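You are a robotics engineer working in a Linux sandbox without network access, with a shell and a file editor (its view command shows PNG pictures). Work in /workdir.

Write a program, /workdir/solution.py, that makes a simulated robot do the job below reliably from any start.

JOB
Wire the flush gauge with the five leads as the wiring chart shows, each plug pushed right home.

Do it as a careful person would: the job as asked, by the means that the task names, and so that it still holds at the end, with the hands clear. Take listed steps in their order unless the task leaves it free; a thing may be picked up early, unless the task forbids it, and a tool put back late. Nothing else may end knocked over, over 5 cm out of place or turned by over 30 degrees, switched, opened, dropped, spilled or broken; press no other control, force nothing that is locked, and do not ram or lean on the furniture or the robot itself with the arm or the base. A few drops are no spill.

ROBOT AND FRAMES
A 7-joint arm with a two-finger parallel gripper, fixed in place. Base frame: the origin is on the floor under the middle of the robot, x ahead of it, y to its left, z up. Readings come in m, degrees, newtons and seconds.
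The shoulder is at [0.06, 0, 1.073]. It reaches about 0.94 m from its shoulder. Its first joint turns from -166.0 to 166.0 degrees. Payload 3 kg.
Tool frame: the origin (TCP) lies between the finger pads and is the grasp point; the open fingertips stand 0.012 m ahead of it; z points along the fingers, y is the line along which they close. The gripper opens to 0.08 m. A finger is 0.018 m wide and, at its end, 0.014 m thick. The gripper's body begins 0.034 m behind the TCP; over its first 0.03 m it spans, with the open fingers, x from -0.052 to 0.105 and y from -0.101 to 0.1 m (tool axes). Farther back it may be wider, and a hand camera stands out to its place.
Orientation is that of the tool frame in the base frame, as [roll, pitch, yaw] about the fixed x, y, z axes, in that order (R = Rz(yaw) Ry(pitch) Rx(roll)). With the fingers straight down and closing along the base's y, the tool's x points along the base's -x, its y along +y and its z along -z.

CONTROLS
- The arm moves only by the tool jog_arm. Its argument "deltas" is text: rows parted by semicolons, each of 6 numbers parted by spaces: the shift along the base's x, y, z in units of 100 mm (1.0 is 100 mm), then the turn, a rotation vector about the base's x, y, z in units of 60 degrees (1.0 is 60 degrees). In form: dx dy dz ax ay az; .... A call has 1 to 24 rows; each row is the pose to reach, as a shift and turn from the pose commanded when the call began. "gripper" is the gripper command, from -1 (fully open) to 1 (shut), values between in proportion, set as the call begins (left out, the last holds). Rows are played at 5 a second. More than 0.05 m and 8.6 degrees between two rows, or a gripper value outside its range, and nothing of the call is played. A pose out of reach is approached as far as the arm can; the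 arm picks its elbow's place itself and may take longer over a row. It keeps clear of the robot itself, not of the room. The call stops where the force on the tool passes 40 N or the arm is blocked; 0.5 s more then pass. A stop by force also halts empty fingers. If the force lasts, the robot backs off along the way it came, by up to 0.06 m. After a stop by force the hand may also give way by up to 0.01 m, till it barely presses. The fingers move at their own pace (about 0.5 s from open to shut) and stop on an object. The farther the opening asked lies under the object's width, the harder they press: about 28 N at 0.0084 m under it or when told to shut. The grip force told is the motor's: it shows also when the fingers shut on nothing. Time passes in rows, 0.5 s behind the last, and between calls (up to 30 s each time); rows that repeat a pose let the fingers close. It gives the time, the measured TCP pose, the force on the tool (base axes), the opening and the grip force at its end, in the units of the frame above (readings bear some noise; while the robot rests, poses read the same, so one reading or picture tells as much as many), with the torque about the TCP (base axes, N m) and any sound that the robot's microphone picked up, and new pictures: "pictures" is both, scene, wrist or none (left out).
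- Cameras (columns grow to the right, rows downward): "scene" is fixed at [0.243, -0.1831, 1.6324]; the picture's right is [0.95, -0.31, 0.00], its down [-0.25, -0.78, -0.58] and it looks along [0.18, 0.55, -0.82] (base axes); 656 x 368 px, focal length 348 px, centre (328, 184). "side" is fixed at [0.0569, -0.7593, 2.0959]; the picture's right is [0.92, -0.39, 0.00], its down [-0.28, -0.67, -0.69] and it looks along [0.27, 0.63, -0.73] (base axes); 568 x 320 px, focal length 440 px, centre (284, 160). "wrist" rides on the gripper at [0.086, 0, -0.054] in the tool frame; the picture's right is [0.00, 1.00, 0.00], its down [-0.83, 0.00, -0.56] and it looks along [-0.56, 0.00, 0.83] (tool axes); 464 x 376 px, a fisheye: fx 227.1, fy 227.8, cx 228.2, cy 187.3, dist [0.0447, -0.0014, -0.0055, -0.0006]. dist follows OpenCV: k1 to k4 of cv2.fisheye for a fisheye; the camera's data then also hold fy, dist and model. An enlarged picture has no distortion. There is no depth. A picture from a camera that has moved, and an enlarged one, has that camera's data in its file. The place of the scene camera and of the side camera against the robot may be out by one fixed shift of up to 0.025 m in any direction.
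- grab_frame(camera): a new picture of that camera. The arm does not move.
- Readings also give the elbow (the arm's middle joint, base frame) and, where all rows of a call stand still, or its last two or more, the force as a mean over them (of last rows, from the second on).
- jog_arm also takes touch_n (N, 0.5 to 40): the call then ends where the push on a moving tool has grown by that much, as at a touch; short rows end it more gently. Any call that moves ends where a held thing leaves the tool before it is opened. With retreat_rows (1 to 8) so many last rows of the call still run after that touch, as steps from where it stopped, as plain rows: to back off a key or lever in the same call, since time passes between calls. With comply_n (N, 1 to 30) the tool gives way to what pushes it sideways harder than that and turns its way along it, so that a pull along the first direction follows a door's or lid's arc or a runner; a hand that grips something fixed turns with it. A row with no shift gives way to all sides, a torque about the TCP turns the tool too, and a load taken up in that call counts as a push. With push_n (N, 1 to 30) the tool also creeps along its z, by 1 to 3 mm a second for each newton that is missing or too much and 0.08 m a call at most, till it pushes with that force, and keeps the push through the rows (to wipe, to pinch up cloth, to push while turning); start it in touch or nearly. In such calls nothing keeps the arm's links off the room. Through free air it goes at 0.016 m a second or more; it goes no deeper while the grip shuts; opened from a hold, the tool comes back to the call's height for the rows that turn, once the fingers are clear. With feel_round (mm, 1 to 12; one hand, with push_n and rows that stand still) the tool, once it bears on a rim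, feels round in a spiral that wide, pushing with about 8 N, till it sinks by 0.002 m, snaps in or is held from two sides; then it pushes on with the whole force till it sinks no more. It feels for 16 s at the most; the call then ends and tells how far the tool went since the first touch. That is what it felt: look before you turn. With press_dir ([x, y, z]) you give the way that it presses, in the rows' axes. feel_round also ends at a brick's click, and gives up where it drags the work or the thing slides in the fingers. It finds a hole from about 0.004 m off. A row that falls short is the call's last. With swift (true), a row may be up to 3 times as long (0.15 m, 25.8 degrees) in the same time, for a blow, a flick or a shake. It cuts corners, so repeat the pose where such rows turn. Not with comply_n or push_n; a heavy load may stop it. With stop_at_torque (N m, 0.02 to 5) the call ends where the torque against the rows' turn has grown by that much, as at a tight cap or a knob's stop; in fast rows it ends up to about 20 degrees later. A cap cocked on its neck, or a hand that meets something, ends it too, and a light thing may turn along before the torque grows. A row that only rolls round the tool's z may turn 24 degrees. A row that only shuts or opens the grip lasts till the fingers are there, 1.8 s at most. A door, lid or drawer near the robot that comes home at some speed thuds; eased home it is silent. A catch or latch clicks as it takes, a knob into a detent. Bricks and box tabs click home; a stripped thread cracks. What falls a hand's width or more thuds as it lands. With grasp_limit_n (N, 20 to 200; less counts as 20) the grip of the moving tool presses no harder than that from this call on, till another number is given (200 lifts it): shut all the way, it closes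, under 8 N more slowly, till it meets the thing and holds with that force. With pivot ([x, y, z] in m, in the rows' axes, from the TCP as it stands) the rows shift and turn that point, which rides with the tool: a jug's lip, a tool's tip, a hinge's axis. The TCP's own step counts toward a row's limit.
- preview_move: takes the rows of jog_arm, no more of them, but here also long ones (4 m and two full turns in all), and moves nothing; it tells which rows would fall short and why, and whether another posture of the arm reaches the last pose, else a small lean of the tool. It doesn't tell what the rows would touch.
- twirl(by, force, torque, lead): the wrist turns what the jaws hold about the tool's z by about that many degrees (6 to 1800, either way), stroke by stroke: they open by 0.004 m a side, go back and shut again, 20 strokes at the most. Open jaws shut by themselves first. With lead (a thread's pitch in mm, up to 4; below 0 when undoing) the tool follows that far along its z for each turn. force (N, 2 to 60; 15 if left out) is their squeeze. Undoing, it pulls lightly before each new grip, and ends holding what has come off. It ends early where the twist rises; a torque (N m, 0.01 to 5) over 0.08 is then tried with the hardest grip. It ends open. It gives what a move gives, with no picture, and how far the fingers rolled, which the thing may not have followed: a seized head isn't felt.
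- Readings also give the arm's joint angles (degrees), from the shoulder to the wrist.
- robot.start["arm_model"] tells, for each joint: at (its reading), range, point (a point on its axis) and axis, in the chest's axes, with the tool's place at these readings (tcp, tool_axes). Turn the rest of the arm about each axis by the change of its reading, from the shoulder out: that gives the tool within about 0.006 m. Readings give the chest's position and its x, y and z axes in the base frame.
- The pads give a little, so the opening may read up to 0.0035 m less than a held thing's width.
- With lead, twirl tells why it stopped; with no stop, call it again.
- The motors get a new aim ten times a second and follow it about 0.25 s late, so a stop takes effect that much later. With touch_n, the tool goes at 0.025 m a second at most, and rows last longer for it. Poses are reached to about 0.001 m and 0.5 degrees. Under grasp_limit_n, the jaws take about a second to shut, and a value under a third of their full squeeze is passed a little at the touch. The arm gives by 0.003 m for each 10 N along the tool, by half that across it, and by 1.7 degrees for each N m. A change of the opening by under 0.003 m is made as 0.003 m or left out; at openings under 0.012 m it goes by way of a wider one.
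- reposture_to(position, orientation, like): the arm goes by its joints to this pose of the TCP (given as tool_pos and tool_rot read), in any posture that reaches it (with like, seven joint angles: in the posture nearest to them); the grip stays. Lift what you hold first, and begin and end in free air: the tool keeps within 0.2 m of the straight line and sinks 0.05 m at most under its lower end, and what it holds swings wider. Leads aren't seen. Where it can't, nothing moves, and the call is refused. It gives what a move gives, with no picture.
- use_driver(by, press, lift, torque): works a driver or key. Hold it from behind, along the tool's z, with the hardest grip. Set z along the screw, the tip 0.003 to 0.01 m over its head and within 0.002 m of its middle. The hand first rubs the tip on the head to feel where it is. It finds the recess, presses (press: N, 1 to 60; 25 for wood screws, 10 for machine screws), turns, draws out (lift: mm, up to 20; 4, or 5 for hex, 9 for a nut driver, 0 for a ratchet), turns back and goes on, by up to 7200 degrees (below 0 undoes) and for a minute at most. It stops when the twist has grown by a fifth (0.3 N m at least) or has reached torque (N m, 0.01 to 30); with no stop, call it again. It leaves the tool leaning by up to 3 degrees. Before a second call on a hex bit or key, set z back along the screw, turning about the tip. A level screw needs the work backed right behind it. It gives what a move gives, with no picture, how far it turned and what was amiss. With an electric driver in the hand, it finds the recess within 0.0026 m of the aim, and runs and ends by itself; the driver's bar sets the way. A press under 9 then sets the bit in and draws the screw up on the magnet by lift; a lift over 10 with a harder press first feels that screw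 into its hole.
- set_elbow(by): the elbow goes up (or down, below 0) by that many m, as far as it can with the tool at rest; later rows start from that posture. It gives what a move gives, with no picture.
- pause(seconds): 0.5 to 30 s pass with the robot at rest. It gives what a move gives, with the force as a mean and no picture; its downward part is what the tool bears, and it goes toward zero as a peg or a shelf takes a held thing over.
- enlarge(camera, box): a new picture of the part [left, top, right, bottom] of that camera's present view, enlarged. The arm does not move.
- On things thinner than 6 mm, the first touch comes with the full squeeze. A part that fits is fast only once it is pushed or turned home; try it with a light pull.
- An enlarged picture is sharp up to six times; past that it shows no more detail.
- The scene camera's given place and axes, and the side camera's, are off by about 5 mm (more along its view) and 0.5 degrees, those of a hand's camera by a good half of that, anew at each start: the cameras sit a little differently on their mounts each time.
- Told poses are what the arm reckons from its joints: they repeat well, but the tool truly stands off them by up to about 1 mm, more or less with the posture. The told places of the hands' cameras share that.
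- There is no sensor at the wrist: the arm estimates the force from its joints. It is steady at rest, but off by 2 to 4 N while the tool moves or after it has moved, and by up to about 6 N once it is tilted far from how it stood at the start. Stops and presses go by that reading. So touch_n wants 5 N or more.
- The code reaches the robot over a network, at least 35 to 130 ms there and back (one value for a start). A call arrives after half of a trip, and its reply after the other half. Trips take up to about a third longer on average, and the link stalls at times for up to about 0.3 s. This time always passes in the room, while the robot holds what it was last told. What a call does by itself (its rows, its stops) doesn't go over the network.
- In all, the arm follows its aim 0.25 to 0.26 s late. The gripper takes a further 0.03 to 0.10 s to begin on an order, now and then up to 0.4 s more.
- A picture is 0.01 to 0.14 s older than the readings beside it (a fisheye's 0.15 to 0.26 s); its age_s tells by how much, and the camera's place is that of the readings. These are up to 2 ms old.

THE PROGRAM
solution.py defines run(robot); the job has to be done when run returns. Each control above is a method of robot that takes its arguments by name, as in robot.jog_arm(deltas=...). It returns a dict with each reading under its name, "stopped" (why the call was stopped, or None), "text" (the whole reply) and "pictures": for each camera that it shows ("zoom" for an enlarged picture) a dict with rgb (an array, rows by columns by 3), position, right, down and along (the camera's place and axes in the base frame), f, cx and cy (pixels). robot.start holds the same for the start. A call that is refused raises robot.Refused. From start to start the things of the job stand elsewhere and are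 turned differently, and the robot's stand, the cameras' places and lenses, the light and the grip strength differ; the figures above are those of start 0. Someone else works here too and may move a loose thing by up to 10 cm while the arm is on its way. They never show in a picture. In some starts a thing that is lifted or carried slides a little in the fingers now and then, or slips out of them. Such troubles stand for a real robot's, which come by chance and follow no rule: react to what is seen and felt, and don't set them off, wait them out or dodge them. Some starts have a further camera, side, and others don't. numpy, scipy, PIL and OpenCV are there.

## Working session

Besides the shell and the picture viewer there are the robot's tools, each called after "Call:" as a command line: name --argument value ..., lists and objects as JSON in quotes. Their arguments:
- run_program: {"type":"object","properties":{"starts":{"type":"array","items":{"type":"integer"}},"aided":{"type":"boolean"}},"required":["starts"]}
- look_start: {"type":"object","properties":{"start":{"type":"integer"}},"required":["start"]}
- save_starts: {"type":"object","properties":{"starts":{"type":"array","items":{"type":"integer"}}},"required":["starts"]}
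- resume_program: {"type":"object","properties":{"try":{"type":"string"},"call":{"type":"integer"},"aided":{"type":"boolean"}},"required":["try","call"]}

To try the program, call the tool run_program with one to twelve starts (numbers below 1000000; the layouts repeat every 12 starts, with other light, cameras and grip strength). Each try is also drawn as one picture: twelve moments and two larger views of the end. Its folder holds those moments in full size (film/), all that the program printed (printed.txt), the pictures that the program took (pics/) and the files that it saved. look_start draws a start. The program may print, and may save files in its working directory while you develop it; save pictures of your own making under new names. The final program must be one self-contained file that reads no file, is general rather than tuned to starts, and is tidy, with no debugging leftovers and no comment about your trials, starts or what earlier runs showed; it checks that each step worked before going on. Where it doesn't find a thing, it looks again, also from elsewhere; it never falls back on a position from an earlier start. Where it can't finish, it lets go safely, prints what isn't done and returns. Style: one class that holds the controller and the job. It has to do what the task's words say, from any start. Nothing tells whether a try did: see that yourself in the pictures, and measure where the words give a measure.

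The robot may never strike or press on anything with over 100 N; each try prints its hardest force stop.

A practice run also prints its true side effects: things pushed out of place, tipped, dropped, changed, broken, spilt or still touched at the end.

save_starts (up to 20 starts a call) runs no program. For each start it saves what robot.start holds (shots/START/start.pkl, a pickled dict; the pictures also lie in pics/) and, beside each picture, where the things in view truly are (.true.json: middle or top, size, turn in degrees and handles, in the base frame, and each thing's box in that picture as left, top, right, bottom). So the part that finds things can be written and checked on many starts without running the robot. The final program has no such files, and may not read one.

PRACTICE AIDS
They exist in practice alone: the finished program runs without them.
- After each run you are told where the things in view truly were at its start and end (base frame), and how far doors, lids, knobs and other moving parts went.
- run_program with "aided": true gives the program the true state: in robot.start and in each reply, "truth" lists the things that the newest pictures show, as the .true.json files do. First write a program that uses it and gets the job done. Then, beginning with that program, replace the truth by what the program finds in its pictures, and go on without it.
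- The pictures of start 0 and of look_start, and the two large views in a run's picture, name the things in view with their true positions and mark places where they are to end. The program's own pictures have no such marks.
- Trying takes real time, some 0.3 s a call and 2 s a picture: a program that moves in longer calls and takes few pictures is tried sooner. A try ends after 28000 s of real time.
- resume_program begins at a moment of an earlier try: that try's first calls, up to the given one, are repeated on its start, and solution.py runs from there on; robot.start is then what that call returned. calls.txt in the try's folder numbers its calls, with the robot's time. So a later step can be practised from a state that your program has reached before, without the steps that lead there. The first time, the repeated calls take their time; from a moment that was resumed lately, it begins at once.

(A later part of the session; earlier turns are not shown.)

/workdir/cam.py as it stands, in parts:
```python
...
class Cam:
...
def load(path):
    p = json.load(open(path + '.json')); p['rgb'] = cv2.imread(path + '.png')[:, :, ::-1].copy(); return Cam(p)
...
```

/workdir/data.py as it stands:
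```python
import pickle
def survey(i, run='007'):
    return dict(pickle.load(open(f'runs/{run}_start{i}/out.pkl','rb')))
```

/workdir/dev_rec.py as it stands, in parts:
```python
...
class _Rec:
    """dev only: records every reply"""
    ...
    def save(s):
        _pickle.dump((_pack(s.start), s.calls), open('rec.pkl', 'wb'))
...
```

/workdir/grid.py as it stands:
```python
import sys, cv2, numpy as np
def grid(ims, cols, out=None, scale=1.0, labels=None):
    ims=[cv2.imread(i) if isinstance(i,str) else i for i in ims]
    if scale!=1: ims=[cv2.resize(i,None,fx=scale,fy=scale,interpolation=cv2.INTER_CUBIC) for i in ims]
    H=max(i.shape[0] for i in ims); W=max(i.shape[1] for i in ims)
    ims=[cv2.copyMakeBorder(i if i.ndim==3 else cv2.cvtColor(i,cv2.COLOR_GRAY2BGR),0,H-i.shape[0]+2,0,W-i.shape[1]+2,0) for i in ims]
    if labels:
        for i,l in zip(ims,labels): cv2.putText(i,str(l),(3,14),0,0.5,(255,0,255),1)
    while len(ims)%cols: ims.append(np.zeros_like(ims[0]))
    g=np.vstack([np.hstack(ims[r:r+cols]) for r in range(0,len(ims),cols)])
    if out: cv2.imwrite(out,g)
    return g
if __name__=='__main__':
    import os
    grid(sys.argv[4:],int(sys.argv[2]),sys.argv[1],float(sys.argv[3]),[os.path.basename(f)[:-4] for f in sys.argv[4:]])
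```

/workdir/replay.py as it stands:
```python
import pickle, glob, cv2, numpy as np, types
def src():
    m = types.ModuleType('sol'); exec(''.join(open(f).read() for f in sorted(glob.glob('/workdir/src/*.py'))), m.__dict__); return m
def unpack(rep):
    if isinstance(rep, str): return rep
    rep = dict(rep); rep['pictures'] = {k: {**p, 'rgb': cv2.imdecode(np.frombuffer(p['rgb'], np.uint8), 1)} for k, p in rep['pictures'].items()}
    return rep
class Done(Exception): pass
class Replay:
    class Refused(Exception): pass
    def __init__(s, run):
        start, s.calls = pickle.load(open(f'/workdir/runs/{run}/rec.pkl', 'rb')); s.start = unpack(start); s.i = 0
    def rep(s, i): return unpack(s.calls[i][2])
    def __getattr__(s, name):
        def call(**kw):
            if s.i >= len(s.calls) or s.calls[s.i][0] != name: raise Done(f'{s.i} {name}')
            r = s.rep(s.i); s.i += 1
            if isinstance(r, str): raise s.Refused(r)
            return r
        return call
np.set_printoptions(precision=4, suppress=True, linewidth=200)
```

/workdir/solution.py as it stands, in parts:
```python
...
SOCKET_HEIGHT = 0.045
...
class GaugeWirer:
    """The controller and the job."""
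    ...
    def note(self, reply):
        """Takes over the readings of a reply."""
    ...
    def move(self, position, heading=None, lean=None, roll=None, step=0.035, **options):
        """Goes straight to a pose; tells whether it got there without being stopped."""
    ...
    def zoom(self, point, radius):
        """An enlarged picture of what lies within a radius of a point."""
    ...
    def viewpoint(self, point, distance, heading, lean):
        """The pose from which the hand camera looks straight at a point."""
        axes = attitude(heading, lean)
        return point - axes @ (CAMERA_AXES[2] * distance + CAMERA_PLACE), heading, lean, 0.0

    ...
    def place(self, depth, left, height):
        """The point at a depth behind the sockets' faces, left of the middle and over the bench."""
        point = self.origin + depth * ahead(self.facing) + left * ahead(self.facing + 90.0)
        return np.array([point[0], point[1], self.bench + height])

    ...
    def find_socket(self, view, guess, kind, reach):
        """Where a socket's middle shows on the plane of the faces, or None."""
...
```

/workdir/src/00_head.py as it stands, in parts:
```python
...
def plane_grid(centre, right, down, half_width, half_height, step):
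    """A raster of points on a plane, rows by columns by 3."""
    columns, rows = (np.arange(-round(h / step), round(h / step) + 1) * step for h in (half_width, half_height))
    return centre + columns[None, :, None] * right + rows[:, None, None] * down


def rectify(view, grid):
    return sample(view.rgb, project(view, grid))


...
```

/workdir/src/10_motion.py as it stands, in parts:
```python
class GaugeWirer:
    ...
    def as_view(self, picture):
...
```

```bash
cd /workdir; python3 - <<'E'
from replay import *
from data import survey
r=Replay('009_start0')
for n,kw,rep in r.calls[:17]:
    if n=='jog_arm': print(rep['clock'],kw['deltas'].count(';')+1,rep['tool_pos'],rep['tool_rot'],rep['joint angles'])
s=survey(0,'008')
for k in s:
    if k[-1]=='p' and k[:2]=='ba': rep=s[k]; print(rep['clock'],rep['tool_pos'],rep['tool_rot'],rep['joint angles'])
E
cat > exp.py <<'E'

def run(robot):
    robot = _Rec(robot)
    try:
        w = GaugeWirer(robot); w.origin = np.array([0.555, 0.39, 0.785]); w.facing = 0.0
        for left, distance, turn, lean in ((0.265, 0.23, 0, 15), (0.0, 0.22, -35, 20), (0.0, 0.17, 0, 28)):
            target = w.place(0.0, left, SOCKET_HEIGHT)
            w.move(*w.viewpoint(target, distance, w.facing + turn, lean))
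            for k in range(4):
                v = w.zoom(target, 0.55 * distance)
                print(robot.calls[-1][2].get('clock'), v.origin, w.find_socket(v, w.place(0, 0.21 if left else 0, SOCKET_HEIGHT), 'probe' if left else 'channel', 0.017))
                if k: w.note(robot.pause(seconds=0.5))
    finally:
        robot.save()
E
cat src/*.py dev_rec.py exp.py > solution.py
```

```text
2.2 8 [0.4206, 0.3001, 1.0998] [180.0, 0.0, -179.9] [57.4, -15.4, -16.4, 130.4, -4.7, 64.5, 43.5]
5.8 13 [0.4783, 0.6566, 0.9052] [179.9, 14.8, 179.8] [66.9, 49.1, -10.3, 71.9, -6.5, 52.2, 64.5]
8.1 8 [0.4895, 0.4371, 0.8924] [179.9, 20.2, 144.4] [75.8, 27.1, -28.0, 114.9, -12.3, 40.0, 95.6]
10.1 6 [0.5058, 0.3928, 0.8564] [-179.7, 28.0, -179.8] [74.2, 27.2, -33.3, 128.7, -33.8, 10.0, 78.9]
11.9 5 [0.501, 0.3914, 0.9388] [-179.9, 0.1, 179.5] [48.0, 16.5, -6.6, 117.6, 2.5, 46.1, 40.4]
14.0 7 [0.4891, 0.3463, 0.8918] [-179.9, 19.8, -145.2] [41.2, 13.0, -2.8, 140.1, -6.1, 7.2, 9.6]
16.4 8 [0.4765, 0.137, 0.9051] [179.8, 15.0, 179.9] [36.5, -4.0, -20.9, 157.2, -23.7, 13.1, 38.0]
18.0 4 [0.4762, 0.0425, 0.9058] [179.8, 15.0, 179.6] [31.0, -7.6, -29.2, 161.4, -21.3, 10.9, 22.2]
20.5 8 [0.4622, 0.0533, 0.8831] [-179.6, -33.9, 161.8] [37.4, 14.7, -34.8, 131.4, 19.6, 70.8, 6.9]
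34.7 [0.5203, 0.3927, 0.8559] [179.9, 30.0, -180.0] [75.2, 29.4, -35.6, 127.4, -35.2, 7.9, 80.5]
37.0 [0.4985, 0.347, 0.8978] [-179.8, 20.0, -144.8] [28.2, 13.3, 8.3, 138.4, -15.5, 8.7, 15.6]
40.0 [0.4978, 0.4376, 0.8976] [179.8, 19.8, 144.9] [60.9, 25.0, -13.0, 113.4, -21.6, 42.0, 100.3]
42.6 [0.5081, 0.3922, 0.9426] [179.8, 0.0, -179.9] [41.2, 16.8, 0.0, 116.3, 0.3, 46.7, 40.9]
44.5 [0.5325, 0.3924, 0.8618] [-179.9, 20.0, 179.9] [52.7, 25.5, -12.9, 123.0, -24.7, 18.8, 64.3]
```

Call:
run_program --starts '[0]'

```text
start 0: the program ran to its end; ended at 18 s after 24 calls; force stops 0; side effects: none; picture: runs/010_start0/film.png
truly, at the start (base frame, m): red lead middle [0.256, 0.347, 0.743]; red plug middle [0.265, 0.643, 0.747], turned -2.0 degrees; red plug middle [0.246, 0.052, 0.747], turned 178.0 degrees; yellow lead middle [0.323, 0.425, 0.743]; yellow plug middle [0.321, 0.721, 0.747], turned 1.0 degrees; yellow plug middle [0.327, 0.13, 0.747], turned -180.0 degrees; green lead middle [0.491, 0.25, 0.743]; green plug middle [0.536, 0.54, 0.747], turned -9.0 degrees; green plug middle [0.451, -0.038, 0.747], turned -179.0 degrees; blue lead middle [0.459, 0.246, 0.743]; blue plug middle [0.448, 0.538, 0.747], turned -3.0 degrees; blue plug middle [0.512, -0.042, 0.747], turned -176.0 degrees; black lead middle [0.489, 0.352, 0.743]; black plug middle [0.53, 0.645, 0.746], turned -7.0 degrees; black plug middle [0.423, 0.066, 0.746], turned 162.0 degrees
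truly, at the end (base frame, m): red lead middle [0.256, 0.347, 0.743]; red plug middle [0.246, 0.052, 0.747], turned 178.0 degrees; yellow lead middle [0.323, 0.425, 0.743]; yellow plug middle [0.327, 0.13, 0.747], turned -180.0 degrees; green lead middle [0.491, 0.25, 0.743]; green plug middle [0.536, 0.54, 0.747], turned -9.0 degrees; green plug middle [0.451, -0.038, 0.747], turned -179.0 degrees; blue lead middle [0.459, 0.246, 0.743]; blue plug middle [0.448, 0.538, 0.747], turned -3.0 degrees; blue plug middle [0.512, -0.042, 0.747], turned -176.0 degrees; black lead middle [0.489, 0.352, 0.743]; black plug middle [0.53, 0.645, 0.746], turned -7.0 degrees; black plug middle [0.423, 0.066, 0.746], turned 162.0 degrees; wiring chart middle [0.861, 0.437, 0.946], turned -86.0 degrees
None [0.3798 0.6553 0.935 ] [0.555  0.6029 0.7864]
None [0.3797 0.6553 0.9353] [0.555  0.6033 0.7879]
None [0.3797 0.6553 0.9355] [0.555  0.6029 0.7874]
None [0.3796 0.6553 0.9354] [0.555  0.6029 0.7872]
None [0.4083 0.4926 0.9135] [0.555  0.3933 0.7881]
None [0.4082 0.4927 0.9134] [0.555  0.3931 0.7882]
None [0.4082 0.4926 0.9134] [0.555  0.393  0.7883]
None [0.4082 0.4926 0.9134] [0.555  0.393  0.7883]
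None [0.4041 0.3897 0.864 ] [0.555  0.3931 0.7872]
None [0.4041 0.3898 0.864 ] [0.555  0.3934 0.7871]
None [0.4041 0.3899 0.8641] [0.555  0.3933 0.787 ]
None [0.4041 0.3899 0.8641] [0.555  0.3933 0.7871]
```

```bash
cd /workdir; python3 - <<'E'
from replay import *
from grid import grid
from data import survey
m=src(); r=Replay('009_start0'); w=m.GaugeWirer(r)
ba=pickle.load(open('ba.pkl','rb'))[0]; w.camera_shift=ba[:3]; w.camera_turn=ba[3:6]
Z=[w.as_view(unpack(rep)['pictures']['zoom']) for n,kw,rep in r.calls if n=='enlarge'][-6:]
def show(v,c,u,d,hw,hh,st,tick):
    g=m.plane_grid(np.array(c),u,d,hw,hh,st); im=np.nan_to_num(m.rectify(v,g)); im=np.clip(255*(im/255)**0.7,0,255).astype(np.uint8)[:,:,::-1].copy()
    H,W=im.shape[:2]
    for k in range(-int(hw/tick),int(hw/tick)+1):
        x=int(W//2+k*tick/st); cv2.line(im,(x,0),(x,8),(0,0,255)); cv2.putText(im,str(round(k*tick*1000)),(x-8,20),0,0.35,(0,0,255))
        for j in range(-int(hh/tick),int(hh/tick)+1):
            y=int(H//2+j*tick/st); im[max(y-1,0):y+1,max(x-1,0):x+1]=(0,255,0)
            if k==0: cv2.putText(im,str(round(-j*tick*1000)),(0,y+4),0,0.35,(0,0,255))
    return im
A=m.ahead
ims=[show(Z[0],[0.423,0.066,0.7515],A(-108),A(-198),0.035,0.017,0.0001,0.005),show(Z[0],[0.423,0.066,0.7465],A(-108),A(-198),0.035,0.017,0.0001,0.005),
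 show(Z[3],[0.448,0.538,0.747],A(87),A(-3),0.035,0.017,0.0001,0.005),show(Z[4],[0.448,0.538,0.747],A(87),-np.cross(Z[4].axes[2],A(87))*-1,0.035,0.017,0.0001,0.005)]
s=survey(0,'007'); v=w.as_view(s['overM']['pictures']['wrist'])
sc=w.as_view(s['overR']['pictures']['wrist'])
ims+=[show(v,[0.655,0.39,0.74+0.092],A(-90),A(180),0.35,0.17,0.001,0.05),show(sc,[0.655,0.09,0.74+0.078],A(-90),A(180),0.175,0.085,0.0005,0.02)]
grid(ims,2,'v/a.png')
from cam import Cam
c=Cam(s['overR']['pictures']['wrist'])
E
```

```text
(no output)
```

View /workdir/v/a.png

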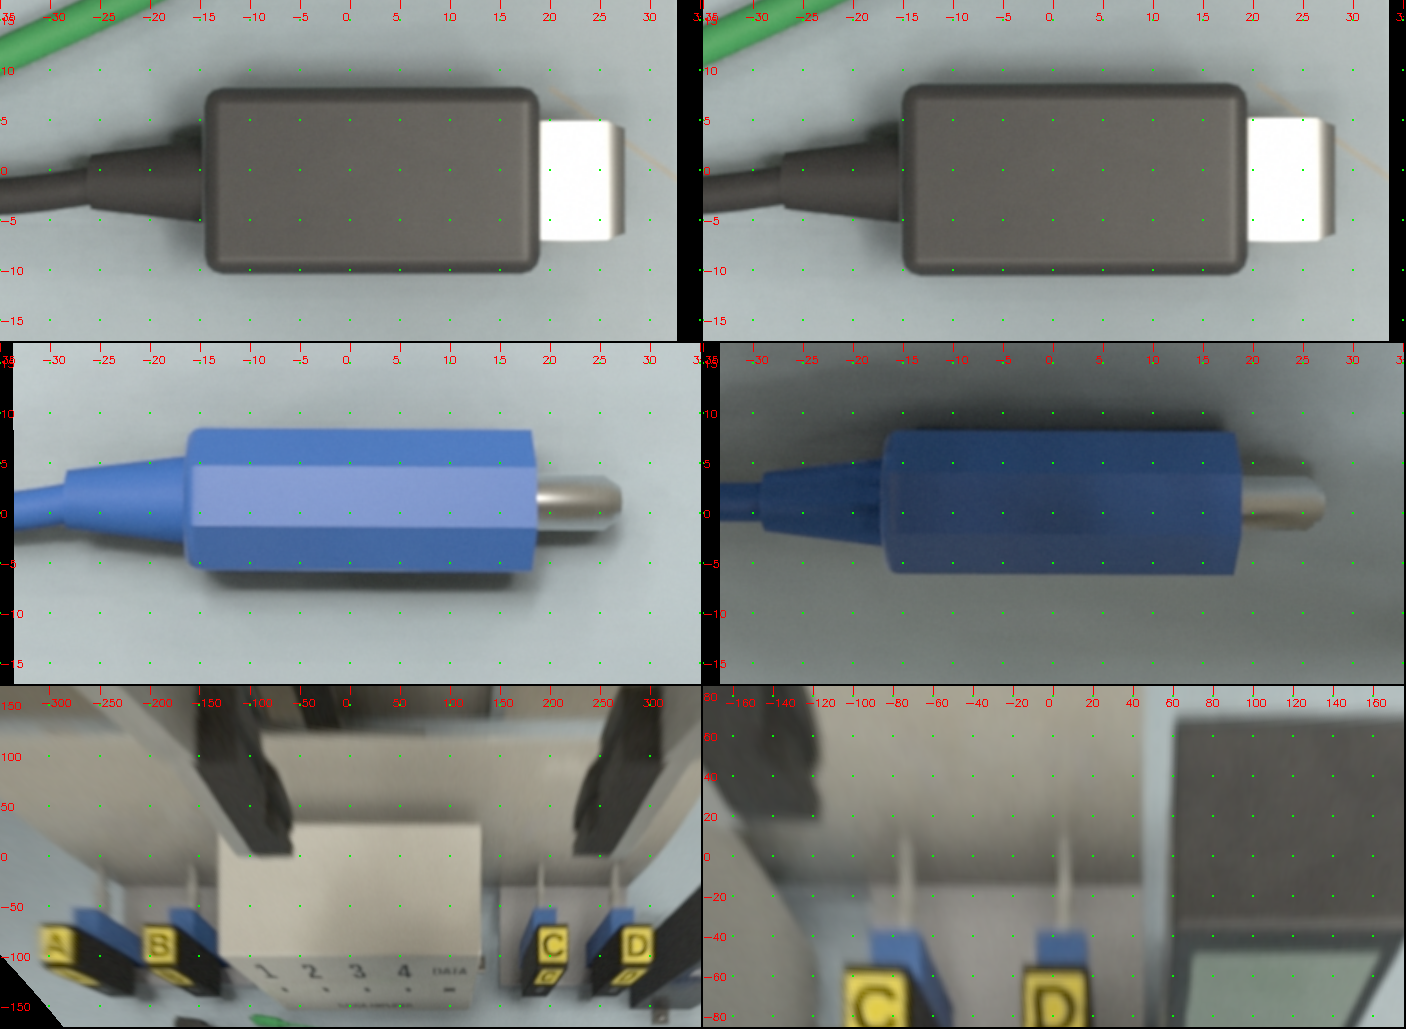

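```bash
cd /workdir && ls && ls runs && cat src/00_head.py src/10_motion.py
```

```text
ba.pkl
ba.py
base.py
cam.py
coarse.py
data.py
dev_rec.py
exp.py
grid.py
mont.py
pics
replay.py
runs
shots
sock.py
solution.py
src
start0
v
002_start0
003_start0
004_start0
005_start0
006_start0
007_start0
007_start1
007_start10
007_start11
007_start2
007_start3
007_start4
007_start5
007_start6
007_start7
007_start8
007_start9
008_start0
008_start11
008_start3
008_start5
008_start7
008_start8
009_start0
010_start0
"""Wires the flush gauge as its wiring chart shows."""
import itertools
from types import SimpleNamespace

import cv2
import numpy as np
from scipy import ndimage
from scipy.optimize import least_squares, linear_sum_assignment
from scipy.spatial.transform import Rotation

UP = np.array([0.0, 0.0, 1.0])

# The hand camera's nominal place and axes (right, down, along) in the tool frame.
CAMERA_PLACE = np.array([0.086, 0.0, -0.054])
CAMERA_AXES = np.array([[0.0, 1.0, 0.0], [-0.82696, 0.0, -0.56227], [-0.56227, 0.0, 0.82696]])

# The gauge: each socket's distance to the left of the amplifier's middle, and its kind.
BENCH_GUESS = 0.74
SOCKET_HEIGHT = 0.045
SOCKETS = [(0.32, 'probe'), (0.21, 'probe'), (0.10, 'channel'), (0.05, 'channel'), (0.0, 'channel'),
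           (-0.05, 'channel'), (-0.10, 'DATA'), (-0.21, 'probe'), (-0.30, 'probe'), (-0.40, 'READOUT')]

# Colours as log(R/G), log(B/G) against the bench.
CHROMA = {'red': (1.1, -0.15), 'yellow': (0.29, -1.55), 'green': (-0.7, -0.6), 'blue': (-0.38, 0.52)}


class Trouble(Exception):
    """A step did not work."""


def unit(v):
    return v / np.linalg.norm(v, axis=-1, keepdims=True)


def ahead(heading):
    """The level direction of a heading in degrees."""
    return np.array([np.cos(np.radians(heading)), np.sin(np.radians(heading)), 0.0])


def wrap(angle):
    return (angle + 180.0) % 360.0 - 180.0


def attitude(heading, lean, roll=0.0):
    """Tool axes with the fingers down, leaning along the heading, and the camera behind them."""
    turn = Rotation.from_euler('ZXY', [heading, roll, -lean], degrees=True)
    return turn.as_matrix() @ np.diag([-1.0, 1.0, -1.0])


def project(view, points):
    """Pixel indices (column, row) of points in a view."""
    q = (np.asarray(points) - view.origin) @ view.axes.T
    if view.dist is None:
        scale = 1.0 / np.maximum(q[..., 2], 1e-6)
    else:
        radius = np.hypot(q[..., 0], q[..., 1]) + 1e-12
        angle = np.minimum(np.arctan2(radius, q[..., 2]), 1.5)
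        scale = angle * np.polyval(np.r_[view.dist[::-1], 1.0], angle ** 2) / radius
    return q[..., :2] * scale[..., None] * view.focal + view.centre


def sample(image, pixels):
    """Image values at sub-pixel places; NaN outside the image."""
    flat = pixels.astype(np.float32).reshape(pixels.shape[0], -1, 2)
    values = cv2.remap(image, flat, None, cv2.INTER_LINEAR, borderValue=(np.nan,) * 4)
    return values.reshape(pixels.shape[:-1] + image.shape[2:])


def plane_grid(centre, right, down, half_width, half_height, step):
    """A raster of points on a plane, rows by columns by 3."""
    columns, rows = (np.arange(-round(h / step), round(h / step) + 1) * step for h in (half_width, half_height))
    return centre + columns[None, :, None] * right + rows[:, None, None] * down


def rectify(view, grid):
    return sample(view.rgb, project(view, grid))


def chroma(rgb, reference):
    """Log colour ratios and log brightness against a reference colour."""
    ratio = np.log((rgb + 4.0) / (reference + 4.0))
    return ratio[..., ::2] - ratio[..., 1:2], ratio.max(-1)


def disc(size):
    return cv2.getStructuringElement(cv2.MORPH_ELLIPSE, (size, size))


def morph(mask, operation, size):
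    return cv2.morphologyEx(mask.astype(np.uint8), operation, disc(size)) > 0


def blobs(mask, least):
    """The connected parts of a mask that have at least so many pixels, largest first."""
    count, labels, stats, _ = cv2.connectedComponentsWithStats(mask.astype(np.uint8))
    order = sorted(range(1, count), key=lambda k: -stats[k, cv2.CC_STAT_AREA])
    return [labels == k for k in order if stats[k, cv2.CC_STAT_AREA] >= least]


class GaugeWirer:
    """The controller and the job."""

    def __init__(self, robot):
        self.robot = robot
        self.camera_shift = np.zeros(3)
        self.camera_turn = np.zeros(3)
        self.bench = BENCH_GUESS
        self.origin = self.facing = None
        self.sockets = {}
        self.heading = None
        self.note(robot.start)

    # ---------------------------------------------------------------- moving

    def note(self, reply):
        """Takes over the readings of a reply."""
        self.reply = reply
        self.position = np.array(reply['tool_pos'], float)
        self.axes = Rotation.from_euler('xyz', reply['tool_rot'], degrees=True).as_matrix()
        turn = Rotation.from_matrix(self.axes @ np.diag([-1.0, 1.0, -1.0]))
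        heading, self.roll, pitch = turn.as_euler('ZXY', degrees=True)
        self.heading = heading if self.heading is None else self.heading + wrap(heading - self.heading)
        self.lean = -pitch
        self.width = reply['gripper_width']
        return reply

    def rows(self, poses):
        """Poses (position, heading, lean, roll) as rows from the present pose."""
        rows = []
        for position, *angles in poses:
            turn = Rotation.from_matrix(attitude(*angles) @ self.axes.T).as_rotvec(degrees=True)
            rows.append(' '.join('%.5f' % v for v in np.r_[(position - self.position) * 10.0, turn / 60.0]))
        return '; '.join(rows)

    @staticmethod
    def between(start, end, step):
        """Evenly spaced poses from behind start up to end."""
        turn = np.array(end[1:]) - start[1:]
        count = int(max(np.linalg.norm(end[0] - start[0]) / step, np.linalg.norm(turn) / 7.5)) + 1
        return [(start[0] + (end[0] - start[0]) * k / count, *(start[1:] + turn * k / count))
                for k in range(1, count + 1)]

    def pose(self):
        return self.position, self.heading, self.lean, self.roll

    def move(self, position, heading=None, lean=None, roll=None, step=0.035, **options):
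        """Goes straight to a pose; tells whether it got there without being stopped."""
        angles = [old if new is None else new for old, new in zip(self.pose()[1:], (heading, lean, roll))]
        goal = (np.asarray(position, float), *angles)
        while True:
            poses = self.between(self.pose(), goal, step)
            last = len(poses) <= 20
            poses = poses + poses[-1:] if last else poses[:20]
            reply = self.note(self.robot.jog_arm(deltas=self.rows(poses), pictures='none', **options))
            if reply['stopped'] or 'out of reach' in reply['text']:
                return False
            if last:
                return True

    def shift(self, *shifts, **options):
        """Plays shifts from the commanded pose, with no turn."""
        rows = '; '.join('%.5f %.5f %.5f 0 0 0' % tuple(np.asarray(s) * 10.0) for s in shifts)
        return self.note(self.robot.jog_arm(deltas=rows, pictures='none', **options))

    def grip(self, opening):
        """Sets the fingers' opening; 0 shuts them with the full squeeze."""
        return self.shift(*[np.zeros(3)] * 3, gripper=1.0 - opening / 0.04)

    # ---------------------------------------------------------------- looking

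    def calibrated(self, view, shift, turn):
        """A view with the camera's mounting error taken out."""
        axes = CAMERA_AXES @ Rotation.from_rotvec(turn).as_matrix().T @ view.tool_axes.T
        origin = view.tool_position + view.tool_axes @ (CAMERA_PLACE + shift)
        return SimpleNamespace(**{**vars(view), 'origin': origin, 'axes': axes})

    def as_view(self, picture):
        u, _, vt = np.linalg.svd(np.array([picture['right'], picture['down'], picture['along']], float))
        tool_axes = (u @ vt).T @ CAMERA_AXES
        fisheye = picture.get('model') == 'fisheye'
        view = SimpleNamespace(
            rgb=picture['rgb'].astype(np.float32), tool_axes=tool_axes,
            tool_position=np.array(picture['position'], float) - tool_axes @ CAMERA_PLACE,
            focal=np.array([picture['f'], picture['fy'] if fisheye else picture['f']]),
            centre=np.array([picture['cx'], picture['cy']]) - 0.5,
            dist=np.array(picture['dist'], float) if fisheye else None)
        return self.calibrated(view, self.camera_shift, self.camera_turn)

    def look(self):
        """A whole picture from the hand camera."""
        return self.as_view(self.robot.grab_frame(camera='wrist')['pictures']['wrist'])

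    def zoom(self, point, radius):
        """An enlarged picture of what lies within a radius of a point."""
        picture = self.robot.start['pictures']['wrist']
        view = self.as_view(picture)
        view.tool_position, view.tool_axes = self.position, self.axes
        view = self.calibrated(view, self.camera_shift, self.camera_turn)
        half = max(38.0, view.focal[0] * np.arctan2(radius, np.linalg.norm(point - view.origin)))
        size = np.array(picture['rgb'].shape[1::-1])
        middle = np.clip(project(view, point), half, size - half)
        box = [int(round(v)) for v in np.r_[middle - half, middle + half]]
        return self.as_view(self.robot.enlarge(camera='wrist', box=box)['pictures']['zoom'])

    def viewpoint(self, point, distance, heading, lean):
        """The pose from which the hand camera looks straight at a point."""
        axes = attitude(heading, lean)
        return point - axes @ (CAMERA_AXES[2] * distance + CAMERA_PLACE), heading, lean, 0.0
```

```bash
cd /workdir && cat src/20_gauge.py dev_rec.py exp.py replay.py grid.py data.py
```

```text
    # ---------------------------------------------------------------- the gauge

    def place(self, depth, left, height):
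        """The point at a depth behind the sockets' faces, left of the middle and over the bench."""
        point = self.origin + depth * ahead(self.facing) + left * ahead(self.facing + 90.0)
        return np.array([point[0], point[1], self.bench + height])

    def find_gauge(self):
        """Finds the gauge roughly, by the yellow labels on top of its probes."""
        lefts = np.array([left for left, kind in SOCKETS if kind == 'probe'])
        for x, y in ((0.42, 0.3), (0.42, 0.0), (0.4, 0.55), (0.3, 0.3), (0.55, 0.2), (0.42, -0.3)):
            self.move([x, y, self.bench + 0.36], 0.0, 0.0, 0.0)
            view = self.look()
            centre = np.array([x + 0.2, y, self.bench + 0.08])
            grid = plane_grid(centre, ahead(-90.0), ahead(180.0), 0.7, 0.3, 0.002)
            tint, brightness = chroma(rectify(view, grid), np.median(view.rgb[60:240, 80:-80], (0, 1)))
            yellow = (tint[..., 1] < -0.7) & (abs(tint[..., 0] - 0.25) < 0.35) & (brightness > -0.6)
            labels = [grid[blob].mean(0) for blob in blobs(morph(morph(yellow, cv2.MORPH_CLOSE, 7), cv2.MORPH_OPEN, 9), 60)
                      if (brightness[morph(blob, cv2.MORPH_DILATE, 7) & ~blob] < -0.6).mean() > 0.25]
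            for four in itertools.combinations(sorted(labels[:8], key=lambda p: -p[1]), 4):
                (left, middle), misfit = np.polyfit(lefts, np.array(four)[:, :2], 1, full=True)[:2]
                if misfit.sum() < 0.02 ** 2 and abs(np.linalg.norm(left) - 1.0) < 0.1:
                    self.facing = np.degrees(np.arctan2(-left[0], left[1]))
                    self.origin = np.r_[middle, 0.0] - 0.02 * ahead(self.facing)
                    return
        raise Trouble('the gauge was not found')

    def face_grid(self, centre, half_width, half_height, step):
        return plane_grid(centre, ahead(self.facing - 90.0), -UP, half_width, half_height, step)

    def find_socket(self, view, guess, kind, reach):
        """Where a socket's middle shows on the plane of the faces, or None."""
        step, flat = 0.00025, kind in ('DATA', 'READOUT')
        half_width, half_height = 0.011 if flat else 0.0075, 0.0075
        x, y, _ = np.moveaxis(plane_grid(np.zeros(3), *np.eye(3)[:2], half_width, half_height, step), -1, 0)
        outside = np.maximum(abs(x) - 0.0067, abs(y) - 0.0029) if flat else np.hypot(x, y) - 0.0033
        template = np.clip(outside / step + 0.5, 0.0, 1.0)
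        if kind in ('probe', 'READOUT'):
            template -= np.clip((outside - 0.0008) / step + 0.5, 0.0, 1.0)
        template = cv2.GaussianBlur(template.astype(np.float32), (0, 0), 1.3)
        grey = rectify(view, self.face_grid(guess, half_width + reach, half_height + reach, step)).mean(2)
        if np.isnan(grey).any():
            return None
        score = cv2.matchTemplate(grey, template, cv2.TM_CCOEFF_NORMED)
        row, column = np.array(np.unravel_index(score[1:-1, 1:-1].argmax(), np.array(score.shape) - 2)) + 1
        if score[row, column] < 0.62:
            return None
        down, right = (index - (len(line) - 1) / 2 + 0.5 * (line[index - 1] - line[index + 1])
                       / (line[index - 1] - 2.0 * line[index] + line[index + 1] - 1e-9)
                       for index, line in ((row, score[:, column]), (column, score[row])))
        return guess + step * (right * ahead(self.facing - 90.0) - down * UP)

    def survey_gauge(self):
        """Fits the gauge's pose and the hand camera's mounting error to the sockets seen from several sides."""
        sights, views = [], []
        for left, distance, turn, lean in ((0.265, 0.23, 0, 15), (0.0, 0.22, -35, 20), (0.0, 0.17, 0, 28),
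                                           (0.0, 0.25, 0, 0), (0.0, 0.22, 35, 20), (-0.255, 0.23, 0, 15),
                                           (-0.35, 0.23, 0, 15)):
            target = self.place(0.0, left, SOCKET_HEIGHT)
            self.move(*self.viewpoint(target, distance, self.facing + turn, lean))
            view = self.zoom(target, 0.55 * distance)
            views.append(view)
            for offset, kind in SOCKETS:
                found = self.find_socket(view, self.place(0.0, offset, SOCKET_HEIGHT), kind, 0.017)
                if found is not None:
                    sights.append((view, offset, project(view, found)))

        def misfit(v):
            left = ahead(v[3] * 57.3 + 90.0)
            errors = [project(self.calibrated(view, v[4:7], v[7:10]), v[:3] + offset * left) - pixel
                      for view, offset, pixel in sights]
            return np.r_[np.ravel(errors), v[4:10] * 30.0]

        if len(sights) < 12:
            raise Trouble('too few sockets were seen')
        guess = np.r_[self.place(0.0, 0.0, SOCKET_HEIGHT), self.facing / 57.3, self.camera_shift, self.camera_turn]
        fit = least_squares(misfit, guess, x_scale=0.001, loss='soft_l1')
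        if np.percentile(abs(fit.fun), 80) > 1.5:
            raise Trouble('the sockets do not fit the gauge')
        self.origin, self.facing, self.bench = fit.x[:3], fit.x[3] * 57.3, fit.x[2] - SOCKET_HEIGHT
        self.camera_shift, self.camera_turn = fit.x[4:7], fit.x[7:10]
        return [self.calibrated(view, self.camera_shift, self.camera_turn) for view in views]


import pickle as _pickle, time as _time
class _Rec:
    """dev only: records every reply"""
    def __init__(s, robot):
        s._r = robot; s.start = robot.start; s.Refused = robot.Refused; s.calls = []
    def __getattr__(s, name):
        f = getattr(s._r, name)
        def call(**kw):
            try: rep = f(**kw)
            except s._r.Refused as e:
                s.calls.append((name, kw, str(e))); print('REFUSED', name, e); raise
            s.calls.append((name, kw, _pack(rep))); return rep
        return call
    def save(s):
        _pickle.dump((_pack(s.start), s.calls), open('rec.pkl', 'wb'))
def _pack(rep):
    rep = dict(rep)
    rep['pictures'] = {k: {**p, 'rgb': cv2.imencode('.png', p['rgb'])[1].tobytes()} for k, p in (rep.get('pictures') or {}).items()}
    return rep
def _brief(rep):
    extra = [l for l in rep['text'].split('\n') if l.split(':')[0] not in ('clock','tool_pos','tool_rot','wrist_force','torque','gripper_width','gripper_force','joint angles','elbow','chest position','chest axes') and not l.startswith('joints allow')]
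    return 't %s %s %s F %s w %s %s q %s %s' % (rep['clock'], rep['tool_pos'], rep['tool_rot'], rep['wrist_force'], rep['gripper_width'], rep['gripper_force'], [int(q) for q in rep['joint angles']], extra)
np.set_printoptions(precision=4, suppress=True, linewidth=200)

def run(robot):
    robot = _Rec(robot)
    try:
        w = GaugeWirer(robot); w.origin = np.array([0.555, 0.39, 0.785]); w.facing = 0.0
        for left, distance, turn, lean in ((0.265, 0.23, 0, 15), (0.0, 0.22, -35, 20), (0.0, 0.17, 0, 28)):
            target = w.place(0.0, left, SOCKET_HEIGHT)
            w.move(*w.viewpoint(target, distance, w.facing + turn, lean))
            for k in range(4):
                v = w.zoom(target, 0.55 * distance)
                print(robot.calls[-1][2].get('clock'), v.origin, w.find_socket(v, w.place(0, 0.21 if left else 0, SOCKET_HEIGHT), 'probe' if left else 'channel', 0.017))
                if k: w.note(robot.pause(seconds=0.5))
    finally:
        robot.save()
import pickle, glob, cv2, numpy as np, types
def src():
    m = types.ModuleType('sol'); exec(''.join(open(f).read() for f in sorted(glob.glob('/workdir/src/*.py'))), m.__dict__); return m
def unpack(rep):
    if isinstance(rep, str): return rep
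    rep = dict(rep); rep['pictures'] = {k: {**p, 'rgb': cv2.imdecode(np.frombuffer(p['rgb'], np.uint8), 1)} for k, p in rep['pictures'].items()}
    return rep
class Done(Exception): pass
class Replay:
    class Refused(Exception): pass
    def __init__(s, run):
        start, s.calls = pickle.load(open(f'/workdir/runs/{run}/rec.pkl', 'rb')); s.start = unpack(start); s.i = 0
    def rep(s, i): return unpack(s.calls[i][2])
    def __getattr__(s, name):
        def call(**kw):
            if s.i >= len(s.calls) or s.calls[s.i][0] != name: raise Done(f'{s.i} {name}')
            r = s.rep(s.i); s.i += 1
            if isinstance(r, str): raise s.Refused(r)
            return r
        return call
np.set_printoptions(precision=4, suppress=True, linewidth=200)
import sys, cv2, numpy as np
def grid(ims, cols, out=None, scale=1.0, labels=None):
    ims=[cv2.imread(i) if isinstance(i,str) else i for i in ims]
    if scale!=1: ims=[cv2.resize(i,None,fx=scale,fy=scale,interpolation=cv2.INTER_CUBIC) for i in ims]
    H=max(i.shape[0] for i in ims); W=max(i.shape[1] for i in ims)
    ims=[cv2.copyMakeBorder(i if i.ndim==3 else cv2.cvtColor(i,cv2.COLOR_GRAY2BGR),0,H-i.shape[0]+2,0,W-i.shape[1]+2,0) for i in ims]
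    if labels:
        for i,l in zip(ims,labels): cv2.putText(i,str(l),(3,14),0,0.5,(255,0,255),1)
    while len(ims)%cols: ims.append(np.zeros_like(ims[0]))
    g=np.vstack([np.hstack(ims[r:r+cols]) for r in range(0,len(ims),cols)])
    if out: cv2.imwrite(out,g)
    return g
if __name__=='__main__':
    import os
    grid(sys.argv[4:],int(sys.argv[2]),sys.argv[1],float(sys.argv[3]),[os.path.basename(f)[:-4] for f in sys.argv[4:]])
import pickle
def survey(i, run='007'):
    return dict(pickle.load(open(f'runs/{run}_start{i}/out.pkl','rb')))
```

View /workdir/start0/pics/000_scene.png

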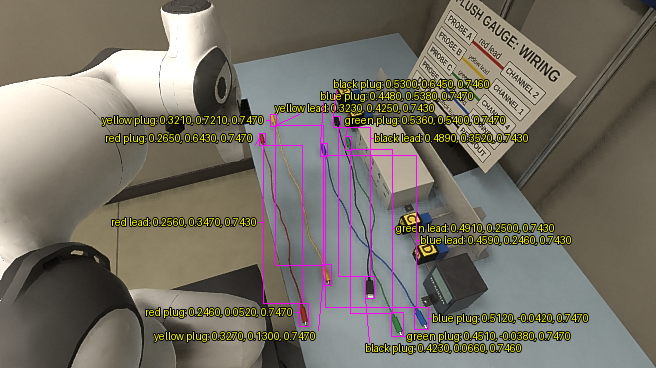

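```bash
cd /workdir && ls v | head -80; cat > showtruth.py <<'E'
import json,glob
for i in range(12):
    seen={}
    for f in sorted(glob.glob(f'shots/{i}/pics/*.true.json')):
        d=json.load(open(f))
        th = d if isinstance(d,list) else d.get('things',d)
        for t in th:
            if 'plug' in t['name']:
                c=t.get('middle') or t.get('centre') or t.get('top')
                seen[(t['name'],tuple(c))]=t
    print(i, ' | '.join('%s %.3f %.3f %.3f %d'%(k[0].split()[0],*k[1], ((t.get('turn',t.get('yaw',0)) if not isinstance(t.get('turn',0),list) else t['turn'][2])+90+180)%360-180) for k,t in sorted(seen.items())))
E
python3 -c "
import json,glob
f=sorted(glob.glob('shots/0/pics/*.true.json'))[0]
print(open(f).read()[:900])"
```

```text
a.png
b.png
scene0.png
scene1.png
wrist0.png
wrist1.png
{"time_s": 0.0, "things": [{"name": "red lead", "centre": [0.256, 0.347, 0.743], "corners": [[0.247, 0.078, 0.747], [0.247, 0.078, 0.747], [0.264, 0.617, 0.747], [0.264, 0.617, 0.747]], "top_z": 0.747, "box": [263, 145, 302, 303]}, {"name": "red plug", "centre": [0.265, 0.643, 0.747], "size": [0.015, 0.015, 0.056], "yaw": -2.0, "tilt": 90, "foot_top_z": [0.739, 0.755], "box": [259, 133, 265, 145]}, {"name": "red plug", "centre": [0.246, 0.052, 0.747], "size": [0.015, 0.015, 0.056], "yaw": 178.0, "tilt": 90, "foot_top_z": [0.739, 0.755], "box": [299, 303, 308, 326]}, {"name": "yellow lead", "centre": [0.323, 0.425, 0.743], "corners": [[0.321, 0.696, 0.747], [0.327, 0.156, 0.747], [0.327, 0.156, 0.747], [0.321, 0.696, 0.747]], "top_z": 0.747, "box": [275, 125, 323, 265]}, {"name": "yellow plug", "centre": [0.321, 0.721, 0.747], "size": [0.015, 0.015, 0.056], "yaw": 1.0, "tilt": 90, "foot_t
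```

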